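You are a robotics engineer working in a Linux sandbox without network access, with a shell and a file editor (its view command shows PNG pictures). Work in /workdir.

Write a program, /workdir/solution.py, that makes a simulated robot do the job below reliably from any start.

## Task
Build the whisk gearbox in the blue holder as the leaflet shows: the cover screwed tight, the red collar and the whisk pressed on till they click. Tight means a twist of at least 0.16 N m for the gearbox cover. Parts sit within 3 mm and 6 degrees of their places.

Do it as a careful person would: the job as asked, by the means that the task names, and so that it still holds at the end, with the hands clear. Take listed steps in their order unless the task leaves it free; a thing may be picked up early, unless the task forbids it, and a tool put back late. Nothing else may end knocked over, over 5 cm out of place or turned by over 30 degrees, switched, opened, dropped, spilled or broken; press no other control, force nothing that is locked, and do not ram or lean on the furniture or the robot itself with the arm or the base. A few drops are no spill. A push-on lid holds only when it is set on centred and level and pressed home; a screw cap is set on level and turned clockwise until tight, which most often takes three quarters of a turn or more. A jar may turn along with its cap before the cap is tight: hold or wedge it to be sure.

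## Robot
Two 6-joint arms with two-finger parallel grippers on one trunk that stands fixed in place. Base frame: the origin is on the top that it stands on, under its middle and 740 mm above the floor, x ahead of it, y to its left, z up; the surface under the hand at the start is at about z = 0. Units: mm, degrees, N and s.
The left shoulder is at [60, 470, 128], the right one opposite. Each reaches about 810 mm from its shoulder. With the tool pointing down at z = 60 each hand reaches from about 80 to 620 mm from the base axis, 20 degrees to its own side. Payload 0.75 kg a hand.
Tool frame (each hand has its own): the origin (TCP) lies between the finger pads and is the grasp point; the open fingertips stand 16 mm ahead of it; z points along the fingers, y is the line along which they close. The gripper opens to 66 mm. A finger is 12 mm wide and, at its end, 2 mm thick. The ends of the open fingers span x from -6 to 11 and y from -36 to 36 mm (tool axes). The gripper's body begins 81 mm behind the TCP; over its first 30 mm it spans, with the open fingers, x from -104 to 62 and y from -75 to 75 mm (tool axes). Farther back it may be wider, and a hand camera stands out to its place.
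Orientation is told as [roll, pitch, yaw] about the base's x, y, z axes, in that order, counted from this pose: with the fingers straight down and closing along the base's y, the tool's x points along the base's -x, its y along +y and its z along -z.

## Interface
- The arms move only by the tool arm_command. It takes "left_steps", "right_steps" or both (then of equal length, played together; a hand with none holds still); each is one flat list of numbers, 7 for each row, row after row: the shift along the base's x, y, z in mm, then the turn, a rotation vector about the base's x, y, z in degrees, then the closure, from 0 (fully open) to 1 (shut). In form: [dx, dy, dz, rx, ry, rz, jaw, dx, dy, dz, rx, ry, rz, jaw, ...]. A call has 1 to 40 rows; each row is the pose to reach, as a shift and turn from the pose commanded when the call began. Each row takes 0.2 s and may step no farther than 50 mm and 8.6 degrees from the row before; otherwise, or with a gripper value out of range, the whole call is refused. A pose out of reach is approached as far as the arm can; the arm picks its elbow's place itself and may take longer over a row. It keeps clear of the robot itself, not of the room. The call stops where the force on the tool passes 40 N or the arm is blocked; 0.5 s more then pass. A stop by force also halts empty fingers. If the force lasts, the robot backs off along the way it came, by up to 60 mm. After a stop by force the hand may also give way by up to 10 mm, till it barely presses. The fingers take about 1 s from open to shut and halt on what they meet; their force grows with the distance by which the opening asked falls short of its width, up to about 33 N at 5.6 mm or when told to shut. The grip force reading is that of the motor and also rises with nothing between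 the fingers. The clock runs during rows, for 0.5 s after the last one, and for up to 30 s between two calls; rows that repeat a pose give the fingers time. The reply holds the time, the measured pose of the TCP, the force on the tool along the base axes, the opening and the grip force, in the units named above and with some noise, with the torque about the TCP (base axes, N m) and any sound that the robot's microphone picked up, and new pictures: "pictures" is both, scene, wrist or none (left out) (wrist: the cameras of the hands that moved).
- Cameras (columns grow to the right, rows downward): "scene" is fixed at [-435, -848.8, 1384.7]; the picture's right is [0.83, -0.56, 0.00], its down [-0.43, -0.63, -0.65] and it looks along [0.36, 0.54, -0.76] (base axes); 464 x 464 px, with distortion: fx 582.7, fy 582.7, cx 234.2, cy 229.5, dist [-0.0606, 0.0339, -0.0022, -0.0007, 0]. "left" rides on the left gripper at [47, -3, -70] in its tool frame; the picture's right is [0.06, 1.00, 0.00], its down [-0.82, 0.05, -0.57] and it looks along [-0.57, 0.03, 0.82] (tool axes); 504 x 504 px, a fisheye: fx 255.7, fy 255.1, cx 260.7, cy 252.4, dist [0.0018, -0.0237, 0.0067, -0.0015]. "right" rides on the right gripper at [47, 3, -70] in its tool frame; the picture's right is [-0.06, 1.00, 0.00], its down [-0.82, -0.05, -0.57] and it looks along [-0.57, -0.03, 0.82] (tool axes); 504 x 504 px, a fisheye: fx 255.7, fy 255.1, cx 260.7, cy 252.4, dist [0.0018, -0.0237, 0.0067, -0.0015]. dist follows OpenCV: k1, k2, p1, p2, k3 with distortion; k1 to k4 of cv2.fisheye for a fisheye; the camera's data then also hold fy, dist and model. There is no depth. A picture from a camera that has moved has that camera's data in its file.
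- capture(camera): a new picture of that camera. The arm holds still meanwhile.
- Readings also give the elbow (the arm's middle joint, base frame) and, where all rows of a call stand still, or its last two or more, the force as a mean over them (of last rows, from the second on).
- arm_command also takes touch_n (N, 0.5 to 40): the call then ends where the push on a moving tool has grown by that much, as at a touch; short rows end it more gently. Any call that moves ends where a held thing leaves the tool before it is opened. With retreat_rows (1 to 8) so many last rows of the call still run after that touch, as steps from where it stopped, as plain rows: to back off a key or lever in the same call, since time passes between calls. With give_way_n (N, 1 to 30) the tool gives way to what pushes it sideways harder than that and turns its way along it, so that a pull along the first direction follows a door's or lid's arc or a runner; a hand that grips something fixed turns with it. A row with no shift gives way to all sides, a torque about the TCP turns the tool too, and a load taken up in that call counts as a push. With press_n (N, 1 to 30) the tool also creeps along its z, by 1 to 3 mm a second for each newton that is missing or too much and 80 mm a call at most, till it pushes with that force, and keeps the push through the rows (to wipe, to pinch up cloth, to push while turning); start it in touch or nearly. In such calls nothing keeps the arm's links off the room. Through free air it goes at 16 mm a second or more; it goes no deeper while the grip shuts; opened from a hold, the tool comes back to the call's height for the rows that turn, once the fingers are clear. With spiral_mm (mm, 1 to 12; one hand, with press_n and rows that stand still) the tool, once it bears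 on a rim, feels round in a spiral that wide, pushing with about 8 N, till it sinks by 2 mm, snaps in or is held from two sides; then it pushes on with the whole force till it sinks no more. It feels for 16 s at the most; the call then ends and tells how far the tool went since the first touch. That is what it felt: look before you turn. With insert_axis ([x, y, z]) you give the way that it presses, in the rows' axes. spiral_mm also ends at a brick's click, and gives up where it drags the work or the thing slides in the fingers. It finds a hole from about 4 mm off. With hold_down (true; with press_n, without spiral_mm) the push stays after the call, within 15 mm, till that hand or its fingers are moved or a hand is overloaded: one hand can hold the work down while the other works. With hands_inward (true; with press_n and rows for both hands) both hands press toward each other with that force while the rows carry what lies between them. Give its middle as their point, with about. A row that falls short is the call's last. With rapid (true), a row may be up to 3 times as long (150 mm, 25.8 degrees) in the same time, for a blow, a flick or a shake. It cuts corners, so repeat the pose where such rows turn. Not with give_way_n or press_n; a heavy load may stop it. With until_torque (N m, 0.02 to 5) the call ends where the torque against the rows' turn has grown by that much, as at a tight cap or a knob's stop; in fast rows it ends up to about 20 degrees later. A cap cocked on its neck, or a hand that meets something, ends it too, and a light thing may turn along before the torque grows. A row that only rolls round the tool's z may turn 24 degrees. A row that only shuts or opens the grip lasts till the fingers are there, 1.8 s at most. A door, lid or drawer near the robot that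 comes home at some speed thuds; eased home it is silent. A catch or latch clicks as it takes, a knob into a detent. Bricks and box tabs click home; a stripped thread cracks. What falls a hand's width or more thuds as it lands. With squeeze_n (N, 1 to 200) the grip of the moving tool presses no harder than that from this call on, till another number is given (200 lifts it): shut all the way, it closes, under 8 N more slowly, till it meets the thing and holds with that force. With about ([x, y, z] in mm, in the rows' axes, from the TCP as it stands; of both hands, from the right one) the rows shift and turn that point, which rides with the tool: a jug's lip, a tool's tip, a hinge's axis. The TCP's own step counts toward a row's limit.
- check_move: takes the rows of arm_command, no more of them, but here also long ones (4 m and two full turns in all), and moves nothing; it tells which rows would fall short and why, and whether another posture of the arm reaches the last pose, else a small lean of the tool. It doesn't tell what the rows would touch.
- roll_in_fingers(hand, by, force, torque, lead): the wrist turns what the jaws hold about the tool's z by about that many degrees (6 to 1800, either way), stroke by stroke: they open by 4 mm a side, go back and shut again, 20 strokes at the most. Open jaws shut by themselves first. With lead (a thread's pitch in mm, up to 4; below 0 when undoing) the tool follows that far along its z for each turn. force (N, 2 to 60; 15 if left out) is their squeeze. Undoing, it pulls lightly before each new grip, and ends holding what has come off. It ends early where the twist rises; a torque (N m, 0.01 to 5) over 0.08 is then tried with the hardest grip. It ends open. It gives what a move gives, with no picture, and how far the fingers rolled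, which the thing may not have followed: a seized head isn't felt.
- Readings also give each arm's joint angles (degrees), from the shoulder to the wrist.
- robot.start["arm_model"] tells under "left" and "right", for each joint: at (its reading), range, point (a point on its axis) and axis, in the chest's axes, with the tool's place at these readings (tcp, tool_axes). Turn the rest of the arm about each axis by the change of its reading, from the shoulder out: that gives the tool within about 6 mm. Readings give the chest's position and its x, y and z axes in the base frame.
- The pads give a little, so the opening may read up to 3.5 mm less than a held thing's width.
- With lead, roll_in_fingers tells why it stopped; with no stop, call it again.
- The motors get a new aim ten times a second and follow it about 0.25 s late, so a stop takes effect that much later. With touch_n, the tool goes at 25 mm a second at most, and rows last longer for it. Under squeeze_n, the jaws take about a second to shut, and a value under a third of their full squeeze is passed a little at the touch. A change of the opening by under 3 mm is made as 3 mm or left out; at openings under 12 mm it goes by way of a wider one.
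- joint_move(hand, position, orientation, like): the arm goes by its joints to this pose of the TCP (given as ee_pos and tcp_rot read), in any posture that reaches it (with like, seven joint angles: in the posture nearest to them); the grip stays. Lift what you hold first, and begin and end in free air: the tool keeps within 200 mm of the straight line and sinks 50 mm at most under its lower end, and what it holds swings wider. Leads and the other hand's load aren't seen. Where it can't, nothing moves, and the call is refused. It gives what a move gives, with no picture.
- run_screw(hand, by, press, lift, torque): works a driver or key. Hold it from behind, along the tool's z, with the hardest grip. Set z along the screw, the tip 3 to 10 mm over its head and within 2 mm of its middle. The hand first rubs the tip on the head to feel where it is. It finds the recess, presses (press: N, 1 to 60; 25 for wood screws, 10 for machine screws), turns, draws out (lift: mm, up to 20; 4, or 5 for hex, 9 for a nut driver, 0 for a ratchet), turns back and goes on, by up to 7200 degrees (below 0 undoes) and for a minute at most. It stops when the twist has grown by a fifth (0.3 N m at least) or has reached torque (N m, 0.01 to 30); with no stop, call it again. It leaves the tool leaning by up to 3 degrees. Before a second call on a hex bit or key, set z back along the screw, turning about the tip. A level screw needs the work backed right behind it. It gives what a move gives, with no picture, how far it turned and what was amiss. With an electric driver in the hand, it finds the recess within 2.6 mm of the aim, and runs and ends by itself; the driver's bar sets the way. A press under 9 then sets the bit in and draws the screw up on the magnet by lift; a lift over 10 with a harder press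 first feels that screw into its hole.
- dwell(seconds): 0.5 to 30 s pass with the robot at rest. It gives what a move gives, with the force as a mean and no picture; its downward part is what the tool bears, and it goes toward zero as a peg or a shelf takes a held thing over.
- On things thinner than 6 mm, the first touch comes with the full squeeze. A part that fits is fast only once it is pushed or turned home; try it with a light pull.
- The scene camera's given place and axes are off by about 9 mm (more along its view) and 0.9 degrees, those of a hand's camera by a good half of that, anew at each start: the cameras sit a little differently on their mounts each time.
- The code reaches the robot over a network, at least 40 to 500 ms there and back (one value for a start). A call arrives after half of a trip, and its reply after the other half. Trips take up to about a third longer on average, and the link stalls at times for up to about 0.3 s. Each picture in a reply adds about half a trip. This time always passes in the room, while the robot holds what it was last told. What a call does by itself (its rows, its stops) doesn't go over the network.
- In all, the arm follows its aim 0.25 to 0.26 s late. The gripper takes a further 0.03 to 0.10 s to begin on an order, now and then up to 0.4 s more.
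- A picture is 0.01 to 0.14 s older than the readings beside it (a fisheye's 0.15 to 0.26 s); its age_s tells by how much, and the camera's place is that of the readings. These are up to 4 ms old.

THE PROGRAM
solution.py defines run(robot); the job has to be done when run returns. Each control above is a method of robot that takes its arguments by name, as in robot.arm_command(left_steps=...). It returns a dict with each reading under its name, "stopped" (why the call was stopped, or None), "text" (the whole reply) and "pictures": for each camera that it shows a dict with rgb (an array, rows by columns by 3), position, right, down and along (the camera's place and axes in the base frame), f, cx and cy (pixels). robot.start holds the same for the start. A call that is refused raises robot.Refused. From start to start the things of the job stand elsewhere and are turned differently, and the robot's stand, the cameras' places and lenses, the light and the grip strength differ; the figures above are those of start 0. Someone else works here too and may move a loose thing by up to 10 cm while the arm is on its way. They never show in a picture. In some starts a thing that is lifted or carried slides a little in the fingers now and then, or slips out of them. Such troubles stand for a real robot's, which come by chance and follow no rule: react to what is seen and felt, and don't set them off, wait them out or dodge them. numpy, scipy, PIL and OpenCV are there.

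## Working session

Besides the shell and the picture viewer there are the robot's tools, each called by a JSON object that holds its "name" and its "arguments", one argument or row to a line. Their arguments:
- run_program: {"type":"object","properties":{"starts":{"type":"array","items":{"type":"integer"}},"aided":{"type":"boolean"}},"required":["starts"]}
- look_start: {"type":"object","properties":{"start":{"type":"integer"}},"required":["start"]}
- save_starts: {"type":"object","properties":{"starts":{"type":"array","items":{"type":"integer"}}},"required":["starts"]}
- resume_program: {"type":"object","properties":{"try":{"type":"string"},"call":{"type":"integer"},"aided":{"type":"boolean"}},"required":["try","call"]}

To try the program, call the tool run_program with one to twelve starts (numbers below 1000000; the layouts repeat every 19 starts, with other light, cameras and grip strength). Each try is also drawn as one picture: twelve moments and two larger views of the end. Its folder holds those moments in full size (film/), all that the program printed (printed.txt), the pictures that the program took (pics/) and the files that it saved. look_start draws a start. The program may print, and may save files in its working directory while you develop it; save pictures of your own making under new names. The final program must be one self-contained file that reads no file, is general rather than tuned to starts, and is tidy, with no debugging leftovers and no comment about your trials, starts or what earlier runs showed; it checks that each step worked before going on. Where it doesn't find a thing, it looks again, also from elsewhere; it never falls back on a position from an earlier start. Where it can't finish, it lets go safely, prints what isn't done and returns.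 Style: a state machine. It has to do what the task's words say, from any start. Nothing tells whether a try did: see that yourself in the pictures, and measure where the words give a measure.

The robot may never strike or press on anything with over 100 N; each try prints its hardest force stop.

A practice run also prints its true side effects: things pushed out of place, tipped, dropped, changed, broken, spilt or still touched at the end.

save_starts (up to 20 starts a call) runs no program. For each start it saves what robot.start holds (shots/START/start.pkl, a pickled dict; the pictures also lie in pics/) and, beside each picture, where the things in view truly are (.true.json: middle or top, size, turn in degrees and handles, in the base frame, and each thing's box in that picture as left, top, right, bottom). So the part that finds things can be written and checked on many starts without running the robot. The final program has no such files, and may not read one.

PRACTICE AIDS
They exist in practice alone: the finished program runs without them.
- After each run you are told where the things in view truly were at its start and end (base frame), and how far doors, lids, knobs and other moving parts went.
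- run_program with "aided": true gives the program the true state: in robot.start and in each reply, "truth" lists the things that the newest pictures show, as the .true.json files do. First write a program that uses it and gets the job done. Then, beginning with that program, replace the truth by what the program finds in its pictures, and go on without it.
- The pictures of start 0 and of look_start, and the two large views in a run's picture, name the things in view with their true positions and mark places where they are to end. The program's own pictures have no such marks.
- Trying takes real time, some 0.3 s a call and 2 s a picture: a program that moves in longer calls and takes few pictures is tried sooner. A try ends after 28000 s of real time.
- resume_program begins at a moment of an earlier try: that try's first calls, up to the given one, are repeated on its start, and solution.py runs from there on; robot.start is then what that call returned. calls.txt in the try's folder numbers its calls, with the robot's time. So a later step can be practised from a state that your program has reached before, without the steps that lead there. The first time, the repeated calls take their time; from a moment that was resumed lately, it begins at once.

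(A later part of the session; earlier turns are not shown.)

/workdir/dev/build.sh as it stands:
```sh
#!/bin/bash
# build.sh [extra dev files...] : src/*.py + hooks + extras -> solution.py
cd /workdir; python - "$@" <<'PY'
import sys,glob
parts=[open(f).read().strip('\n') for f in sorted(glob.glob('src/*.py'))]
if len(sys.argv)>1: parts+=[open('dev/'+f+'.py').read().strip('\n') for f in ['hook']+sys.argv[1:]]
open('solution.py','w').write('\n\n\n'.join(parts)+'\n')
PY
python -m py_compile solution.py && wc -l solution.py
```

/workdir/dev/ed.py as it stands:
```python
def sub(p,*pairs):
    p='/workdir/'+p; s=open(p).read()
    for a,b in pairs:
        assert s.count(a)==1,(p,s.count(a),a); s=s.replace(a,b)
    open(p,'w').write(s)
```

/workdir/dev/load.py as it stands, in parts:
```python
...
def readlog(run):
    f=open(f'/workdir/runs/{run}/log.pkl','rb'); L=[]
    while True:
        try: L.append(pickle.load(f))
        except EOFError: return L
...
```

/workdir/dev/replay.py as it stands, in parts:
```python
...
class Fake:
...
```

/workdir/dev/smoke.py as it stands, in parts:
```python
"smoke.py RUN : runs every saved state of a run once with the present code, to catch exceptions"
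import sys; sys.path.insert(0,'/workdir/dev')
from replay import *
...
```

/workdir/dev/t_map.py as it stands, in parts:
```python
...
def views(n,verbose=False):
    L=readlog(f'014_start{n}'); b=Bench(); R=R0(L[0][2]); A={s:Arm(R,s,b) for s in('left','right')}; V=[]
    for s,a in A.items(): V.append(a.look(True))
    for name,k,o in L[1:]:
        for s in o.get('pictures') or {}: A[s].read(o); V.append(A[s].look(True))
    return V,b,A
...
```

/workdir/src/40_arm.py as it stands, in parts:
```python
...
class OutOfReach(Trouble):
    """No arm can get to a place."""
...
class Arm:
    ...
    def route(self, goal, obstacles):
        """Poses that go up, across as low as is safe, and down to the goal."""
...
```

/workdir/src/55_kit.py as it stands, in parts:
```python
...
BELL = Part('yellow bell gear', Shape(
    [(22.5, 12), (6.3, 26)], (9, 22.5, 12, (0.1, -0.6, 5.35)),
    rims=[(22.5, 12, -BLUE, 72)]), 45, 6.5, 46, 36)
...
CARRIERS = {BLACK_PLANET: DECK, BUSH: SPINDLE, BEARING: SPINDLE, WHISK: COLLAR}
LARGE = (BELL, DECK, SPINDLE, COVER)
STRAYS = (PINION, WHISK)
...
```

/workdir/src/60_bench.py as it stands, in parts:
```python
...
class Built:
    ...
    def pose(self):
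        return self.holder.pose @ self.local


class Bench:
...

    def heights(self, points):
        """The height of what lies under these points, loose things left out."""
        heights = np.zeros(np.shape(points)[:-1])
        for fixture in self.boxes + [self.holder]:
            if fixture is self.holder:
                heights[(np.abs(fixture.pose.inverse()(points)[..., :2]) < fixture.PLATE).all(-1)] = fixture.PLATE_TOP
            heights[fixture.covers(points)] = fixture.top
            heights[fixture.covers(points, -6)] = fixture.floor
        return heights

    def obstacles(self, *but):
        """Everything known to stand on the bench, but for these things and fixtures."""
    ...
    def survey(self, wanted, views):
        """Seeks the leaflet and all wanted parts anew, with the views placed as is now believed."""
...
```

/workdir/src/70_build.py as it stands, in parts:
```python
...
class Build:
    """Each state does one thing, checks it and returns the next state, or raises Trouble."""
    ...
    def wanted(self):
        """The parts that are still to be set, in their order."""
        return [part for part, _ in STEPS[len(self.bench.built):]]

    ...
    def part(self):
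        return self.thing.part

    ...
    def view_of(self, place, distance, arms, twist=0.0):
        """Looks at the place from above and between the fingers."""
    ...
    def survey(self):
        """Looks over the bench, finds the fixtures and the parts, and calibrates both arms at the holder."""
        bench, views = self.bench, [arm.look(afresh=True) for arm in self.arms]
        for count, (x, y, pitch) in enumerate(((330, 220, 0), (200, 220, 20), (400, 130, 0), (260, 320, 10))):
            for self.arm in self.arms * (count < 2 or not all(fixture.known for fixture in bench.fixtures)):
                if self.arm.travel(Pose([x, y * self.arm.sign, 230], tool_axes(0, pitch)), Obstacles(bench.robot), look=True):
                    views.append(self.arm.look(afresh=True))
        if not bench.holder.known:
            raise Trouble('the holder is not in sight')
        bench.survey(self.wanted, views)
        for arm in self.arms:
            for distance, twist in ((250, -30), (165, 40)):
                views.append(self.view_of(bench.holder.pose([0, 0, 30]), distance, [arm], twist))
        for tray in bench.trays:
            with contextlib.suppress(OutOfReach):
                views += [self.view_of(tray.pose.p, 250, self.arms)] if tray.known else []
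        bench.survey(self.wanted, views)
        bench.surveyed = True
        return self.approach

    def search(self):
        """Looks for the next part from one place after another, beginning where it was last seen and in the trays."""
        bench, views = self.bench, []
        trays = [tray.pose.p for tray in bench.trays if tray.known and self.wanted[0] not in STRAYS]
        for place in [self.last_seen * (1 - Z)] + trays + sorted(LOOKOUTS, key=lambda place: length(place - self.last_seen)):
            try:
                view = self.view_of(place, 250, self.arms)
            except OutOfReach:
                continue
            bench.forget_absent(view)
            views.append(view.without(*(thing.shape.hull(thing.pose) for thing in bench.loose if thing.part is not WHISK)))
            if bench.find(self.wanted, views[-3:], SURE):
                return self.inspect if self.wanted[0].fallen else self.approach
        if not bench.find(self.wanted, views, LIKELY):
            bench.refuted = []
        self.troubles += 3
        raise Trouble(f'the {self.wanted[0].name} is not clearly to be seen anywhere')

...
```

View /workdir/v/a.png

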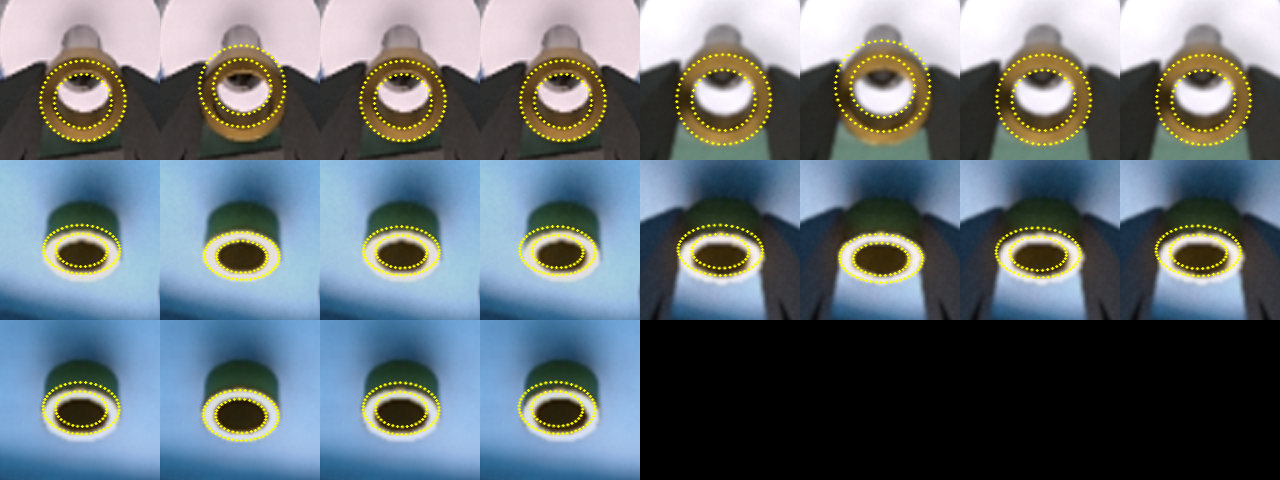

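```bash
cd /workdir; export OMP_NUM_THREADS=1 OPENBLAS_NUM_THREADS=1; python - <<'E'
import sys; sys.path.insert(0,'/workdir/dev')
from ed import sub
sub('src/70_build.py',
('''        for tray in bench.trays:
            with contextlib.suppress(OutOfReach):
                views += [self.view_of(tray.pose.p, 250, self.arms)] if tray.known else []
''','''        for middle in bench.tray_middles():
            with contextlib.suppress(OutOfReach):
                views.append(self.view_of(middle, 250, self.arms))
'''),
("trays = [tray.pose.p for tray in bench.trays if tray.known and self.wanted[0] not in STRAYS]","trays = [] if self.wanted[0] in STRAYS else bench.tray_middles()"))
sub('src/60_bench.py',('''    def heights(self, points):
''','''    def tray_middles(self):
        return [tray.pose.p for tray in self.trays if tray.known]

    def heights(self, points):
'''))
sub('src/55_kit.py',("LARGE = (BELL","# The large parts, those that are not kept in a tray, and the rings that slide down a shaft by themselves.\nLARGE = (BELL"))
E
cat src/20_camera.py | head -120; tail -18 src/55_kit.py; cat dev/smoke.py; dev/build.sh; python -m pyflakes solution.py 2>&1 | head; awk 'length>140' solution.py | wc -l
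```

```text
# ---------------------------------------------------------------- pictures and edges

BRIGHT = np.array([1.0, 1.0, 1.0]) / 3
RED = np.array([1.0, -0.5, -0.5])
GREEN = np.array([-0.5, 1.0, -0.5])
BLUE = np.array([-0.5, -0.5, 1.0])
ANY = np.zeros(3)
BENCH = np.array([112.5, 150.0, 131.5])

# Corners of a finger's outline in the tool frame, y counted from half the opening.
FINGER_OUTLINE = np.array([[14.79, 15.85, -15], [9.21, 0.16, 16], [-1.02, -0.04, 15.23], [-21.27, 5.72, -40]])
FINGER_ROOT = np.array([[-29, 7, -62], [-29, 70, -62], [30, 70, -55], [21, 33, -45]])


class Edges:
    """Points on edges, each with its tangent and the colour by which its left side stands out."""

    def __init__(self, points, tangents, colour):
        self.points, self.tangents = points, tangents
        self.colour = np.broadcast_to(colour, points.shape)

    @staticmethod
    def circle(radius, z, colour, count=48, centre=(0.0, 0.0)):
        angles = (np.arange(count) + 0.5) * 360 / count
        return Edges(radius * towards(angles) + [centre[0], centre[1], z], towards(angles + 90), colour)

    @staticmethod
    def line(start, end, colour, count, trim=0.0):
        start, end = np.array(start, float), np.array(end, float)
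        along = unit(end - start)
        steps = np.linspace(trim, length(end - start) - trim, count)
        return Edges(start + steps[:, None] * along, np.tile(along, (count, 1)), colour)

    @staticmethod
    def rectangle(half_x, half_y, z, colour, count, trim):
        corners = np.array([[1, -1, 1], [1, 1, 1], [-1, 1, 1], [-1, -1, 1]]) * [half_x, half_y, z]
        return Edges.join(*(Edges.line(corners[k - 1], corners[k], colour, count, trim) for k in range(4)))

    @staticmethod
    def join(*many):
        return Edges(*(np.vstack([getattr(e, name) for e in many]) for name in ('points', 'tangents', 'colour')))

    def __getitem__(self, chosen):
        return Edges(self.points[chosen], self.tangents[chosen], self.colour[chosen])

    def __len__(self):
        return len(self.points)

    def placed(self, pose):
        return Edges(pose(self.points), self.tangents @ pose.R.T, self.colour)

    def wall_seen(self, eye):
        """The sine of the angle under which the wall below each edge point is seen; below 0 it is hidden."""
        return dot(np.cross(self.tangents, Z), unit(eye - self.points))


def behind_cylinder(points, eye, centre, radius, top):
    """Which points an upright cylinder hides from the eye."""
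    way = eye - points
    flat, offset = way[:, :2], points[:, :2] - centre[:2]
    limit = np.clip((top - points[:, 2]) / np.maximum(way[:, 2], 1e-6), 0, 1)
    nearest = np.clip(-dot(offset, flat) / (dot(flat, flat) + 1e-9), 0, limit)
    return (length(offset + flat * nearest[:, None]) < radius) & (limit > 0)


def tint(rgb):
    """Colour without its brightness: each channel's logarithm less their mean."""
    logarithm = np.log(rgb.astype(np.float32) + 8)
    return logarithm - logarithm.mean(-1, keepdims=True)


def greenness(rgb):
    """1 on the bare bench, falling to 0 on anything that is not green."""
    shade, bench = tint(rgb), tint(BENCH)
    return np.clip(((shade[..., 1:2] - shade[..., ::2]) / (bench[1] - bench[::2])).min(-1), 0, 1)


def white_balance(rgb):
    """The gains that give the bench in a picture its standard colour."""
    colours = cv2.blur(rgb, (5, 5)).reshape(-1, 3).astype(np.float32)
    bench = colours[(greenness(colours) > 0.2) & (colours[:, 1] > 70) & (colours[:, 1] > 1.1 * colours[:, 0])]
    return BENCH / np.median(bench, 0) if len(bench) > 5000 else np.ones(3)


def first_balance(rgb):
    """The same for a picture of unknown cast that shows mostly the bench."""
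    colours = cv2.blur(rgb, (5, 5)).reshape(-1, 3).astype(np.float32)
    red, green, blue = colours.T
    rough = BENCH / np.median(colours[(green > 50) & (green > 1.08 * red) & (blue < 1.15 * green)], 0)
    return rough * white_balance(rgb * rough)


def grain(rgb):
    """The products of an image's slopes down and across, scaled to reach 1 on any clear edge."""
    down, across = (cv2.Sobel(np.log(rgb + 30), cv2.CV_32F, k, 1 - k) for k in (0, 1))
    products = np.stack([dot(down, down), dot(down, across), dot(across, across)], -1)
    return products / (products[..., :1] + products[..., 2:] + 0.3)


def grain_weights(tangents):
    """Weights for grain that reward an edge along these tangents, given down and across, and punish one athwart."""
    down, across = np.moveaxis(unit(tangents), -1, 0)
    return np.stack([across ** 2 - down ** 2 / 2, -3 * down * across, down ** 2 - across ** 2 / 2], -1)


class View:
    """One picture of a hand camera, with the camera's pose as far as it is known."""

    def __init__(self, picture, pose, gains):
        self.pose = pose
        self.rgb = (picture['rgb'] * gains).astype(np.float32)
        self.rgb *= white_balance(self.rgb)[1]
        self.smooth = cv2.GaussianBlur(self.rgb, (0, 0), 0.6)
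        self.focal = np.array([picture['f'], picture['fy']])
        self.centre = np.array([picture['cx'], picture['cy']])
        self.lens = np.r_[picture['dist'][::-1], 1.0]
        rows, columns = np.mgrid[:self.rgb.shape[0], :self.rgb.shape[1]]
        inside = np.hypot(columns - self.centre[0], rows - self.centre[1]) < 1.07 * self.focal[0]
        inside &= rows < self.centre[1] + 0.72 * self.focal[1]
        self.clear = cv2.erode(inside.astype(np.uint8), np.ones((5, 5)), borderValue=0)
             leans={46: 2.0, 54: 0.3, 62: 0.0, 70: 0.8, 78: 6.0, 86: 15.0, 92: 40.0, 103: 40.0, 114: 42.0, 125: 45.0})

# The leaflet's steps: each part, and its place in the holder's frame.
AXIS = np.zeros(3)
STEPS = [(PINION, AXIS), *((WHITE_PLANET, pin) for pin in Holder.PINS), (BELL, AXIS), (DECK, AXIS),
         *((BLACK_PLANET, pin) for pin in Holder.PINS), (SPINDLE, AXIS), (BUSH, AXIS), (BEARING, AXIS),
         (COVER, AXIS), (COLLAR, AXIS), (WHISK, AXIS)]
CARRIERS = {BLACK_PLANET: DECK, BUSH: SPINDLE, BEARING: SPINDLE, WHISK: COLLAR}
# The large parts, those that are not kept in a tray, and the rings that slide down a shaft by themselves.
LARGE = (BELL, DECK, SPINDLE, COVER)
STRAYS = (PINION, WHISK)
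SLIDERS = (WHITE_PLANET, BLACK_PLANET, BUSH, BEARING)
RELEASE_MARGINS = {PINION: 4.5, BELL: 15, DECK: 15, SPINDLE: 15, BUSH: 13, BEARING: 13, COLLAR: 13}
SLACKS = {COVER: 10, COLLAR: 4.5, WHISK: 4.5}
HOMES = {COVER: 26, COLLAR: 86, WHISK: 81}
PRESS_OPENINGS = {COLLAR: 17, WHISK: 12}
PRESS_LEANS = {**LEANS, 50: 25.0, -50: 20.0}
PARTS = list(dict.fromkeys(part for part, _ in STEPS))
"smoke.py RUN : runs every saved state of a run once with the present code, to catch exceptions"
import sys; sys.path.insert(0,'/workdir/dev')
from replay import *
import traceback,time
run=sys.argv[1]; L=readlog(run); seen={}
for n in sorted(int(f.split('_')[-1][:-4]) for f in glob.glob(f'/workdir/runs/{run}/state_*.pkl')):
    R=Fake(L,n); name,b=G['load_state'](f'/workdir/runs/{run}/state_{n}.pkl',R); b.__dict__={**dict(shift=np.zeros(3),standing=False),**b.__dict__}
    key=(name,b.thing and b.part.name)
    if key in seen or name=='survey': continue
    seen[key]=1; t0=time.time()
    try:
        with contextlib.redirect_stdout(io.StringIO()): getattr(b,name)()
    except (Done,Trouble) as e:
        if isinstance(e,Trouble): print(n,key,'trouble',e)
    except Exception: print(n,key); traceback.print_exc()
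    if time.time()-t0>3: print(n,key,'slow',round(time.time()-t0,1))
print('ok',len(seen))
2101 solution.py
python3.13: No module named pyflakes
1
```

```bash
cd /workdir; export OMP_NUM_THREADS=1 OPENBLAS_NUM_THREADS=1; sed -i "s/b.__dict__={\*\*dict(shift=np.zeros(3),standing=False),\*\*b.__dict__}/b.bench.trays=b.bench.boxes[1:]/" dev/smoke.py; cat > /tmp/t17.py <<'E'
import sys; sys.path.insert(0,'/workdir/dev')
from replay import *
L=readlog('040_start150'); b=Build(Fake(L)); v0=Build.view_of; cnt=[0]; last=[None]
def vo(self,place,d,arms,twist=0.0):
    cnt[0]+=1
    if cnt[0]<=4: last[0]=v0(self,place,d,arms,twist); return last[0]
    opts=[]; g=Build.go_to_best
    def spy(s,options):
        o=min(options,key=lambda o:o.cost); print('tray view',place,o.arm.side,round(o.cost,1),o.goal.p,o.arm.route(o.goal,s.bench.obstacles()) is not None); raise OutOfReach('x')
    Build.go_to_best=spy
    try: v0(self,place,d,arms,twist)
    finally: Build.go_to_best=g
Build.view_of=vo
try: print(b.survey().__name__,[(t.part.name,t.pose.p.round().tolist()) for t in b.bench.loose])
except Done: print('diverged',b.robot.n)
E
python /tmp/t17.py & python dev/smoke.py 040_start142 | tail -8; wait; dev/build.sh trace y1
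```

```text
20 ('approach', None) trouble the brass pinion is not where it was seen
20 ('approach', None) slow 5.4
29 ('approach', 'brass pinion') slow 3.6
ok 95
tray view [270.4 342.3   0. ] left 1.2 [236.1 362.  161.4] True
tray view [ 196.6 -102.9    0. ] right 0.2 [ 178.  -140.2  159.7] True
approach [('gearbox cover', [247.0, -153.0, 4.0]), ('yellow bell gear', [152.0, -51.0, 4.0]), ('pin deck', [152.0, -153.0, 4.0]), ('spindle gear', [246.0, -53.0, 4.0]), ('brass pinion', [-8.0, 229.0, -0.0]), ('nose collar', [332.0, 276.0, 4.0]), ('white planet gear', [207.0, 279.0, 4.0]), ('white planet gear', [208.0, 342.0, 4.0]), ('black planet gear', [270.0, 276.0, 4.0]), ('white planet gear', [209.0, 408.0, 4.0]), ('black planet gear', [270.0, 341.0, 4.0]), ('black planet gear', [271.0, 406.0, 4.0]), ('wire whisk', [339.0, 130.0, 3.0])]
2213 solution.py
```

{"name": "run_program", "arguments": {
  "starts": [152,153,154,155,156,157,158,160,162,167,169,170],
  "aided": false
}}

```text
start 152: the program ran to its end; ended at 939 s after 335 calls; force stops 0; side effects: none; picture: runs/041_start152/film.png
truly, at the start (base frame, mm): brass pinion middle [438.0, 190.0, 9.0], turned 21.0 degrees; yellow bell gear middle [124.0, -207.0, 17.0], turned -64.0 degrees; pin deck middle [168.0, -297.0, 17.0], turned -64.0 degrees; spindle gear middle [210.0, -165.0, 24.0], turned -64.0 degrees; brass bush middle [348.0, 318.0, 9.0], turned -83.0 degrees; spindle bearing middle [356.0, 253.0, 8.0], turned -83.0 degrees; white planet gear middle [225.0, 304.0, 9.0], turned -83.0 degrees; black planet gear middle [287.0, 311.0, 9.0], turned -83.0 degrees; white planet gear middle [233.0, 239.0, 9.0], turned -83.0 degrees; black planet gear middle [294.0, 246.0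, 9.0], turned -83.0 degrees; white planet gear middle [240.0, 174.0, 9.0], turned -83.0 degrees; black planet gear middle [302.0, 182.0, 9.0], turned -83.0 degrees; gearbox cover middle [254.0, -255.0, 38.0], turned -64.0 degrees; nose collar middle [363.0, 189.0, 9.0], turned -83.0 degrees; wire whisk middle [388.0, -29.0, 23.0], turned -51.0 degrees; whisk block middle [364.0, 13.0, 9.0], turned -98.0 degrees
truly, at the end (base frame, mm): gearbox cover middle [250.0, 10.0, 60.0], turned -51.0 degrees; nose collar middle [250.0, 10.0, 91.0], turned -117.0 degrees; wire whisk middle [249.0, 9.0, 151.0], turned -4.0 degrees; white gear tray middle [187.0, -232.0, 8.0], turned -64.0 degrees; blue gear tray middle [294.0, 246.0, 8.0], turned -83.0 degrees; gear base middle [250.0, 10.0, 26.0], turned -91.0 degrees; whisk block middle [364.0, 13.0, 9.0], turned -98.0 degrees; leaflet middle [603.0, 83.0, 133.0], turned -95.0 degrees
The gearbox is built.

start 153: the program ran to its end; ended at 866 s after 356 calls; force stops 0; side effects: none; picture: runs/041_start153/film.png
truly, at the start (base frame, mm): brass pinion middle [413.0, -211.0, 9.0], turned 154.0 degrees; yellow bell gear middle [208.0, -237.0, 17.0], turned -101.0 degrees; pin deck middle [189.0, -335.0, 17.0], turned -101.0 degrees; spindle gear middle [301.0, -255.0, 24.0], turned -101.0 degrees; brass bush middle [248.0, 237.0, 9.0], turned -123.0 degrees; spindle bearing middle [212.0, 183.0, 8.0], turned -123.0 degrees; white planet gear middle [143.0, 305.0, 9.0], turned -123.0 degrees; black planet gear middle [196.0, 271.0, 9.0], turned -123.0 degrees; white planet gear middle [108.0, 250.0, 9.0], turned -123.0 degrees; black planet gear middle [160.0, 216.0, 9.0], turned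 -123.0 degrees; white planet gear middle [73.0, 196.0, 9.0], turned -123.0 degrees; black planet gear middle [125.0, 162.0, 9.0], turned -123.0 degrees; gearbox cover middle [282.0, -353.0, 38.0], turned -101.0 degrees; nose collar middle [177.0, 128.0, 9.0], turned -123.0 degrees; wire whisk middle [291.0, -158.0, 15.0], turned -104.0 degrees; white gear tray middle [242.0, -294.0, 8.0], turned -101.0 degrees
truly, at the end (base frame, mm): spindle gear middle [200.0, -39.0, 73.0], turned -116.0 degrees; gearbox cover middle [200.0, -39.0, 60.0], turned -55.0 degrees; nose collar middle [200.0, -39.0, 91.0], turned -78.0 degrees; wire whisk middle [200.0, -39.0, 151.0], turned 162.0 degrees; white gear tray middle [242.0, -294.0, 8.0], turned -101.0 degrees; blue gear tray middle [160.0, 216.0, 8.0], turned -123.0 degrees; gear base middle [200.0, -39.0, 26.0], turned -90.0 degrees; whisk block middle [325.0, -40.0, 9.0], turned -90.0 degrees; leaflet middle [568.0, -61.0, 133.0], turned -81.0 degrees
The gearbox is built.

start 154: the program ran to its end; ended at 880 s after 351 calls; force stops 0; side effects: none; picture: runs/041_start154/film.png
truly, at the start (base frame, mm): brass pinion middle [162.0, -147.0, 9.0], turned -139.0 degrees; yellow bell gear middle [258.0, -210.0, 17.0], turned -85.0 degrees; pin deck middle [266.0, -310.0, 17.0], turned -85.0 degrees; spindle gear middle [352.0, -202.0, 24.0], turned -85.0 degrees; brass bush middle [337.0, 323.0, 9.0], turned -92.0 degrees; spindle bearing middle [334.0, 258.0, 8.0], turned -92.0 degrees; white planet gear middle [213.0, 328.0, 9.0], turned -92.0 degrees; black planet gear middle [275.0, 326.0, 9.0], turned -92.0 degrees; white planet gear middle [210.0, 263.0, 9.0], turned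 -92.0 degrees; black planet gear middle [272.0, 261.0, 9.0], turned -92.0 degrees; white planet gear middle [208.0, 198.0, 9.0], turned -92.0 degrees; black planet gear middle [270.0, 196.0, 9.0], turned -92.0 degrees; gearbox cover middle [361.0, -302.0, 38.0], turned -85.0 degrees; nose collar middle [332.0, 194.0, 9.0], turned -92.0 degrees; wire whisk middle [358.0, 39.0, 15.0], turned -91.0 degrees; white gear tray middle [307.0, -256.0, 8.0], turned -85.0 degrees
truly, at the end (base frame, mm): gearbox cover middle [250.0, 10.0, 60.0], turned -54.0 degrees; nose collar middle [250.0, 10.0, 91.0], turned -122.0 degrees; wire whisk middle [252.0, 9.0, 151.0], turned 36.0 degrees; blue gear tray middle [272.0, 261.0, 8.0], turned -92.0 degrees; white gear tray middle [307.0, -256.0, 8.0], turned -85.0 degrees; gear base middle [250.0, 10.0, 26.0], turned -89.0 degrees; whisk block middle [397.0, 2.0, 9.0], turned -96.0 degrees
The gearbox is built.

start 155: the program ran to its end; ended at 808 s after 327 calls; force stops 0; side effects: none; picture: runs/041_start155/film.png
truly, at the start (base frame, mm): brass pinion middle [322.0, -48.0, 9.0], turned -71.0 degrees; yellow bell gear middle [194.0, -212.0, 17.0], turned -87.0 degrees; pin deck middle [199.0, -312.0, 17.0], turned -87.0 degrees; spindle gear middle [289.0, -207.0, 24.0], turned -87.0 degrees; brass bush middle [315.0, 363.0, 9.0], turned -83.0 degrees; spindle bearing middle [324.0, 298.0, 8.0], turned -83.0 degrees; white planet gear middle [193.0, 347.0, 9.0], turned -83.0 degrees; black planet gear middle [254.0, 355.0, 9.0], turned -83.0 degrees; white planet gear middle [201.0, 282.0, 9.0], turned -83.0 degrees; black planet gear middle [262.0, 290.0, 9.0], turned -83.0 degrees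; white planet gear middle [209.0, 218.0, 9.0], turned -83.0 degrees; black planet gear middle [271.0, 226.0, 9.0], turned -83.0 degrees; gearbox cover middle [294.0, -307.0, 38.0], turned -87.0 degrees; nose collar middle [332.0, 234.0, 9.0], turned -83.0 degrees; wire whisk middle [299.0, 115.0, 15.0], turned -125.0 degrees; gear base middle [250.0, 10.0, 26.0], turned -90.0 degrees
truly, at the end (base frame, mm): gearbox cover middle [250.0, 10.0, 60.0], turned -56.0 degrees; nose collar middle [250.0, 10.0, 91.0], turned -69.0 degrees; wire whisk middle [252.0, 8.0, 151.0], turned 42.0 degrees; blue gear tray middle [262.0, 290.0, 8.0], turned -83.0 degrees; white gear tray middle [241.0, -260.0, 8.0], turned -87.0 degrees; gear base middle [250.0, 10.0, 26.0], turned -89.0 degrees; whisk block middle [375.0, 10.0, 9.0], turned -90.0 degrees; leaflet middle [564.0, -39.0, 133.0], turned -96.0 degrees
The gearbox is built.

start 156: the program ran to its end; ended at 1187 s after 511 calls; force stops 0; side effects: none; picture: runs/041_start156/film.png
truly, at the start (base frame, mm): brass pinion middle [225.0, -57.0, 9.0], turned 141.0 degrees; yellow bell gear middle [171.0, -209.0, 17.0], turned -100.0 degrees; pin deck middle [153.0, -308.0, 17.0], turned -100.0 degrees; spindle gear middle [265.0, -226.0, 24.0], turned -100.0 degrees; brass bush middle [324.0, 286.0, 9.0], turned -98.0 degrees; spindle bearing middle [316.0, 222.0, 8.0], turned -98.0 degrees; white planet gear middle [202.0, 302.0, 9.0], turned -98.0 degrees; black planet gear middle [263.0, 294.0, 9.0], turned -98.0 degrees; white planet gear middle [193.0, 238.0, 9.0], turned -98.0 degrees; black planet gear middle [254.0, 230.0, 9.0], turned -98.0 degrees; white planet gear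 middle [184.0, 174.0, 9.0], turned -98.0 degrees; black planet gear middle [246.0, 165.0, 9.0], turned -98.0 degrees; gearbox cover middle [247.0, -325.0, 38.0], turned -100.0 degrees; nose collar middle [307.0, 157.0, 9.0], turned -98.0 degrees; wire whisk middle [284.0, -37.0, 24.0], turned 18.0 degrees; whisk block middle [251.0, -18.0, 9.0], turned -88.0 degrees
truly, at the end (base frame, mm): gearbox cover middle [150.0, 10.0, 60.0], turned 119.0 degrees; nose collar middle [150.0, 10.0, 91.0], turned -23.0 degrees; wire whisk middle [147.0, 11.0, 151.0], turned 4.0 degrees; white gear tray middle [206.0, -267.0, 8.0], turned -100.0 degrees; blue gear tray middle [254.0, 229.0, 8.0], turned -98.0 degrees; whisk block middle [251.0, -18.0, 9.0], turned -88.0 degrees; gear base middle [150.0, 10.0, 26.0], turned -90.0 degrees; leaflet middle [520.0, -33.0, 133.0], turned -81.0 degrees
Trouble: something is in the way of the hand
Trouble: the wire whisk does not click
The gearbox is built.

start 157: the program ran to its end; ended at 843 s after 339 calls; force stops 0; side effects: none; picture: runs/041_start157/film.png
truly, at the start (base frame, mm): brass pinion middle [461.0, 98.0, 9.0], turned 29.0 degrees; yellow bell gear middle [188.0, -182.0, 17.0], turned -109.0 degrees; pin deck middle [156.0, -276.0, 17.0], turned -109.0 degrees; spindle gear middle [278.0, -212.0, 24.0], turned -109.0 degrees; brass bush middle [217.0, 325.0, 9.0], turned -72.0 degrees; spindle bearing middle [237.0, 263.0, 8.0], turned -72.0 degrees; white planet gear middle [99.0, 286.0, 9.0], turned -72.0 degrees; black planet gear middle [158.0, 306.0, 9.0], turned -72.0 degrees; white planet gear middle [119.0, 225.0, 9.0], turned -72.0 degrees; black planet gear middle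 [178.0, 244.0, 9.0], turned -72.0 degrees; white planet gear middle [140.0, 163.0, 9.0], turned -72.0 degrees; black planet gear middle [199.0, 182.0, 9.0], turned -72.0 degrees; gearbox cover middle [246.0, -307.0, 38.0], turned -109.0 degrees; nose collar middle [257.0, 201.0, 9.0], turned -72.0 degrees; wire whisk middle [347.0, -44.0, 24.0], turned 61.0 degrees; gear base middle [250.0, 10.0, 26.0], turned -90.0 degrees
truly, at the end (base frame, mm): gearbox cover middle [250.0, 10.0, 60.0], turned -139.0 degrees; nose collar middle [250.0, 10.0, 91.0], turned -61.0 degrees; wire whisk middle [250.0, 11.0, 151.0], turned -11.0 degrees; white gear tray middle [215.0, -243.0, 8.0], turned -109.0 degrees; blue gear tray middle [178.0, 244.0, 8.0], turned -72.0 degrees; gear base middle [250.0, 10.0, 26.0], turned -91.0 degrees; whisk block middle [375.0, 10.0, 9.0], turned -90.0 degrees
Trouble: the gearbox cover is not where it was seen
The gearbox is built.

start 158: the program ran to its end; ended at 774 s after 310 calls; force stops 0; side effects: none; picture: runs/041_start158/film.png
truly, at the start (base frame, mm): brass pinion middle [378.0, 267.0, 9.0], turned 56.0 degrees; yellow bell gear middle [188.0, -247.0, 17.0], turned -82.0 degrees; pin deck middle [201.0, -346.0, 17.0], turned -82.0 degrees; spindle gear middle [282.0, -234.0, 24.0], turned -82.0 degrees; brass bush middle [267.0, 309.0, 9.0], turned -79.0 degrees; spindle bearing middle [280.0, 246.0, 8.0], turned -79.0 degrees; white planet gear middle [146.0, 285.0, 9.0], turned -79.0 degrees; black planet gear middle [206.0, 297.0, 9.0], turned -79.0 degrees; white planet gear middle [159.0, 221.0, 9.0], turned -79.0 degrees; black planet gear middle [219.0, 233.0, 9.0], turned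 -79.0 degrees; white planet gear middle [171.0, 157.0, 9.0], turned -79.0 degrees; black planet gear middle [232.0, 170.0, 9.0], turned -79.0 degrees; gearbox cover middle [296.0, -333.0, 38.0], turned -82.0 degrees; nose collar middle [293.0, 182.0, 9.0], turned -79.0 degrees; wire whisk middle [175.0, -121.0, 15.0], turned -132.0 degrees; gear base middle [200.0, -40.0, 26.0], turned -90.0 degrees
truly, at the end (base frame, mm): spindle gear middle [200.0, -40.0, 73.0], turned -114.0 degrees; gearbox cover middle [200.0, -40.0, 60.0], turned -52.0 degrees; nose collar middle [200.0, -40.0, 91.0], turned -123.0 degrees; wire whisk middle [201.0, -40.0, 151.0], turned 33.0 degrees; white gear tray middle [239.0, -290.0, 8.0], turned -82.0 degrees; blue gear tray middle [219.0, 233.0, 8.0], turned -79.0 degrees; gear base middle [200.0, -40.0, 26.0], turned -91.0 degrees; whisk block middle [325.0, -40.0, 9.0], turned -90.0 degrees; leaflet middle [541.0, 25.0, 133.0], turned -80.0 degrees
The gearbox is built.

start 160: the program ran to its end; ended at 1118 s after 416 calls; force stops 0; side effects: none; picture: runs/041_start160/film.png
truly, at the start (base frame, mm): brass pinion middle [123.0, -82.0, 9.0], turned 138.0 degrees; yellow bell gear middle [267.0, -314.0, 17.0], turned -79.0 degrees; pin deck middle [285.0, -412.0, 17.0], turned -79.0 degrees; spindle gear middle [361.0, -297.0, 24.0], turned -79.0 degrees; brass bush middle [340.0, 240.0, 9.0], turned -92.0 degrees; spindle bearing middle [337.0, 175.0, 8.0], turned -92.0 degrees; white planet gear middle [216.0, 245.0, 9.0], turned -92.0 degrees; black planet gear middle [278.0, 243.0, 9.0], turned -92.0 degrees; white planet gear middle [214.0, 180.0, 9.0], turned -92.0 degrees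; black planet gear middle [275.0, 178.0, 9.0], turned -92.0 degrees; white planet gear middle [211.0, 116.0, 9.0], turned -92.0 degrees; black planet gear middle [273.0, 113.0, 9.0], turned -92.0 degrees; gearbox cover middle [379.0, -395.0, 38.0], turned -79.0 degrees; nose collar middle [335.0, 110.0, 9.0], turned -92.0 degrees; wire whisk middle [21.0, -205.0, 15.0], turned -168.0 degrees; whisk block middle [375.0, -90.0, 9.0], turned -90.0 degrees
truly, at the end (base frame, mm): spindle gear middle [250.0, -89.0, 73.0], turned -81.0 degrees; gearbox cover middle [250.0, -90.0, 60.0], turned -36.0 degrees; nose collar middle [250.0, -90.0, 91.0], turned -93.0 degrees; wire whisk middle [250.0, -89.0, 151.0], turned -105.0 degrees; white gear tray middle [321.0, -355.0, 8.0], turned -79.0 degrees; blue gear tray middle [276.0, 179.0, 8.0], turned -93.0 degrees; gear base middle [250.0, -90.0, 26.0], turned -91.0 degrees; whisk block middle [375.0, -90.0, 9.0], turned -90.0 degrees; leaflet middle [600.0, -146.0, 133.0], turned -94.0 degrees
Trouble: the white planet gear is not where it was seen
Trouble: the black planet gear does not go on
Trouble: the spindle gear has tilted in the fingers
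Trouble: the brass bush is not where it was seen
The gearbox is built.

start 162: the program ran to its end; ended at 846 s after 352 calls; force stops 0; side effects: none; picture: runs/041_start162/film.png
truly, at the start (base frame, mm): brass pinion middle [450.0, 160.0, 9.0], turned -124.0 degrees; yellow bell gear middle [243.0, -200.0, 17.0], turned -84.0 degrees; pin deck middle [252.0, -300.0, 17.0], turned -84.0 degrees; spindle gear middle [337.0, -191.0, 24.0], turned -84.0 degrees; brass bush middle [359.0, 339.0, 9.0], turned -82.0 degrees; spindle bearing middle [368.0, 274.0, 8.0], turned -82.0 degrees; white planet gear middle [236.0, 321.0, 9.0], turned -82.0 degrees; black planet gear middle [297.0, 330.0, 9.0], turned -82.0 degrees; white planet gear middle [245.0, 257.0, 9.0], turned -82.0 degrees; black planet gear middle [306.0, 266.0, 9.0], turned -82.0 degrees; white planet gear middle [254.0, 193.0, 9.0], turned -82.0 degrees; black planet gear middle [316.0, 201.0, 9.0], turned -82.0 degrees; gearbox cover middle [347.0, -291.0, 38.0], turned -84.0 degrees; nose collar middle [377.0, 210.0, 9.0], turned -82.0 degrees; wire whisk middle [405.0, 2.0, 24.0], turned -40.0 degrees; whisk block middle [370.0, 31.0, 9.0], turned -104.0 degrees
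truly, at the end (base frame, mm): gearbox cover middle [250.0, 10.0, 60.0], turned -52.0 degrees; nose collar middle [250.0, 10.0, 91.0], turned -140.0 degrees; wire whisk middle [250.0, 9.0, 151.0], turned 26.0 degrees; blue gear tray middle [306.0, 266.0, 8.0], turned -82.0 degrees; white gear tray middle [292.0, -246.0, 8.0], turned -84.0 degrees; gear base middle [250.0, 10.0, 26.0], turned -88.0 degrees; whisk block middle [370.0, 31.0, 9.0], turned -104.0 degrees
The gearbox is built.

start 167: the program ran to its end; ended at 987 s after 377 calls; force stops 0; side effects: none; picture: runs/041_start167/film.png
truly, at the start (base frame, mm): brass pinion middle [143.0, -38.0, 9.0], turned 72.0 degrees; yellow bell gear middle [227.0, -241.0, 17.0], turned -98.0 degrees; pin deck middle [213.0, -340.0, 17.0], turned -98.0 degrees; spindle gear middle [321.0, -254.0, 24.0], turned -98.0 degrees; brass bush middle [238.0, 287.0, 9.0], turned -80.0 degrees; spindle bearing middle [250.0, 223.0, 8.0], turned -80.0 degrees; white planet gear middle [116.0, 265.0, 9.0], turned -80.0 degrees; black planet gear middle [177.0, 276.0, 9.0], turned -80.0 degrees; white planet gear middle [128.0, 201.0, 9.0], turned -80.0 degrees; black planet gear middle [189.0, 212.0, 9.0], turned -80.0 degrees; white planet gear middle [139.0, 137.0, 9.0], turned -80.0 degrees; black planet gear middle [200.0, 148.0, 9.0], turned -80.0 degrees; gearbox cover middle [307.0, -353.0, 38.0], turned -98.0 degrees; nose collar middle [261.0, 159.0, 9.0], turned -80.0 degrees; wire whisk middle [346.0, -93.0, 26.0], turned 8.0 degrees; whisk block middle [313.0, -38.0, 9.0], turned -81.0 degrees
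truly, at the end (base frame, mm): spindle gear middle [200.0, -39.0, 73.0], turned -81.0 degrees; gearbox cover middle [200.0, -40.0, 60.0], turned -51.0 degrees; nose collar middle [200.0, -40.0, 91.0], turned -138.0 degrees; wire whisk middle [201.0, -41.0, 151.0], turned 0.0 degrees; white gear tray middle [264.0, -296.0, 8.0], turned -98.0 degrees; blue gear tray middle [189.0, 212.0, 8.0], turned -80.0 degrees; gear base middle [200.0, -40.0, 26.0], turned -89.0 degrees; whisk block middle [313.0, -38.0, 9.0], turned -81.0 degrees; leaflet middle [575.0, -37.0, 133.0], turned -102.0 degrees
Trouble: the wire whisk does not go on
The gearbox is built.

start 169: the program ran to its end; ended at 929 s after 373 calls; force stops 0; side effects: none; picture: runs/041_start169/film.png
truly, at the start (base frame, mm): brass pinion middle [-4.0, 233.0, 9.0], turned -126.0 degrees; yellow bell gear middle [156.0, -49.0, 17.0], turned -90.0 degrees; pin deck middle [156.0, -149.0, 17.0], turned -90.0 degrees; spindle gear middle [251.0, -48.0, 24.0], turned -90.0 degrees; brass bush middle [336.0, 412.0, 9.0], turned -90.0 degrees; spindle bearing middle [336.0, 347.0, 8.0], turned -90.0 degrees; white planet gear middle [212.0, 413.0, 9.0], turned -90.0 degrees; black planet gear middle [274.0, 413.0, 9.0], turned -90.0 degrees; white planet gear middle [212.0, 348.0, 9.0], turned -90.0 degrees; black planet gear middle [274.0, 348.0, 9.0], turned -90.0 degrees; white planet gear middle [211.0, 283.0, 9.0], turned -90.0 degrees; black planet gear middle [273.0, 283.0, 9.0], turned -90.0 degrees; gearbox cover middle [252.0, -148.0, 38.0], turned -90.0 degrees; nose collar middle [335.0, 282.0, 9.0], turned -90.0 degrees; wire whisk middle [317.0, 74.0, 15.0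], turned -8.0 degrees; blue gear tray middle [274.0, 348.0, 8.0], turned -90.0 degrees
truly, at the end (base frame, mm): gearbox cover middle [150.0, 110.0, 60.0], turned -151.0 degrees; nose collar middle [150.0, 110.0, 91.0], turned -120.0 degrees; wire whisk middle [149.0, 108.0, 151.0], turned 40.0 degrees; blue gear tray middle [274.0, 348.0, 8.0], turned -90.0 degrees; whisk block middle [265.0, 127.0, 9.0], turned -90.0 degrees; gear base middle [150.0, 110.0, 26.0], turned -91.0 degrees; white gear tray middle [201.0, -99.0, 8.0], turned -90.0 degrees; leaflet middle [527.0, 117.0, 133.0], turned -97.0 degrees
Trouble: the white planet gear is not where it was seen
The gearbox is built.

start 170: the program ran to its end; ended at 553 s after 231 calls; force stops 0; side effects: none; picture: runs/041_start170/film.png
truly, at the start (base frame, mm): brass pinion middle [311.0, 58.0, 9.0], turned 28.0 degrees; yellow bell gear middle [114.0, -176.0, 17.0], turned -103.0 degrees; pin deck middle [92.0, -274.0, 17.0], turned -103.0 degrees; spindle gear middle [207.0, -197.0, 24.0], turned -103.0 degrees; brass bush middle [261.0, 297.0, 9.0], turned -84.0 degrees; spindle bearing middle [267.0, 232.0, 8.0], turned -84.0 degrees; white planet gear middle [137.0, 285.0, 9.0], turned -84.0 degrees; black planet gear middle [199.0, 291.0, 9.0], turned -84.0 degrees; white planet gear middle [144.0, 220.0, 9.0], turned -84.0 degrees; black planet gear middle [205.0, 226.0, 9.0], turned -84.0 degrees; white planet gear middle [150.0, 155.0, 9.0], turned -84.0 degrees; black planet gear middle [212.0, 161.0, 9.0], turned -84.0 degrees; gearbox cover middle [184.0, -295.0, 38.0], turned -103.0 degrees; nose collar middle [273.0, 167.0, 9.0], turned -84.0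 degrees; wire whisk middle [211.0, -14.0, 15.0], turned -179.0 degrees; blue gear tray middle [205.0, 226.0, 8.0], turned -84.0 degrees
truly, at the end (base frame, mm): brass pinion middle [150.0, 10.0, 36.0], turned -46.0 degrees; yellow bell gear middle [114.0, -176.0, 17.0], turned -103.0 degrees; pin deck middle [92.0, -274.0, 17.0], turned -103.0 degrees; spindle gear middle [207.0, -197.0, 24.0], turned -103.0 degrees; brass bush middle [260.0, 297.0, 9.0], turned -84.0 degrees; spindle bearing middle [267.0, 232.0, 8.0], turned -84.0 degrees; white planet gear middle [137.0, 284.0, 9.0], turned -84.0 degrees; black planet gear middle [199.0, 290.0, 9.0], turned -84.0 degrees; white planet gear middle [142.0, 211.0, 9.0], turned -164.0 degrees; black planet gear middle [205.0, 226.0, 9.0], turned -84.0 degrees; white planet gear middle [163.0, 10.0, 41.0], turned -85.0 degrees; black planet gear middle [211.0, 161.0, 9.0], turned -84.0 degrees; gearbox cover middle [184.0, -295.0, 38.0], turned -103.0 degrees; nose collar middle [273.0, 167.0, 9.0], turned -84.0 degrees; wire whisk middle [211.0, -14.0, 15.0], turned -179.0 degrees; blue gear tray middle [205.0, 226.0, 8.0], turned -84.0 degrees
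Not done: set the white planet gear, set the white planet gear, set the yellow bell gear, set the pin deck, set the black planet gear, set the black planet gear, set the black planet gear, set the spindle gear, set the brass bush, set the spindle bearing, set the gearbox cover, set the nose collar, set the wire whisk
```

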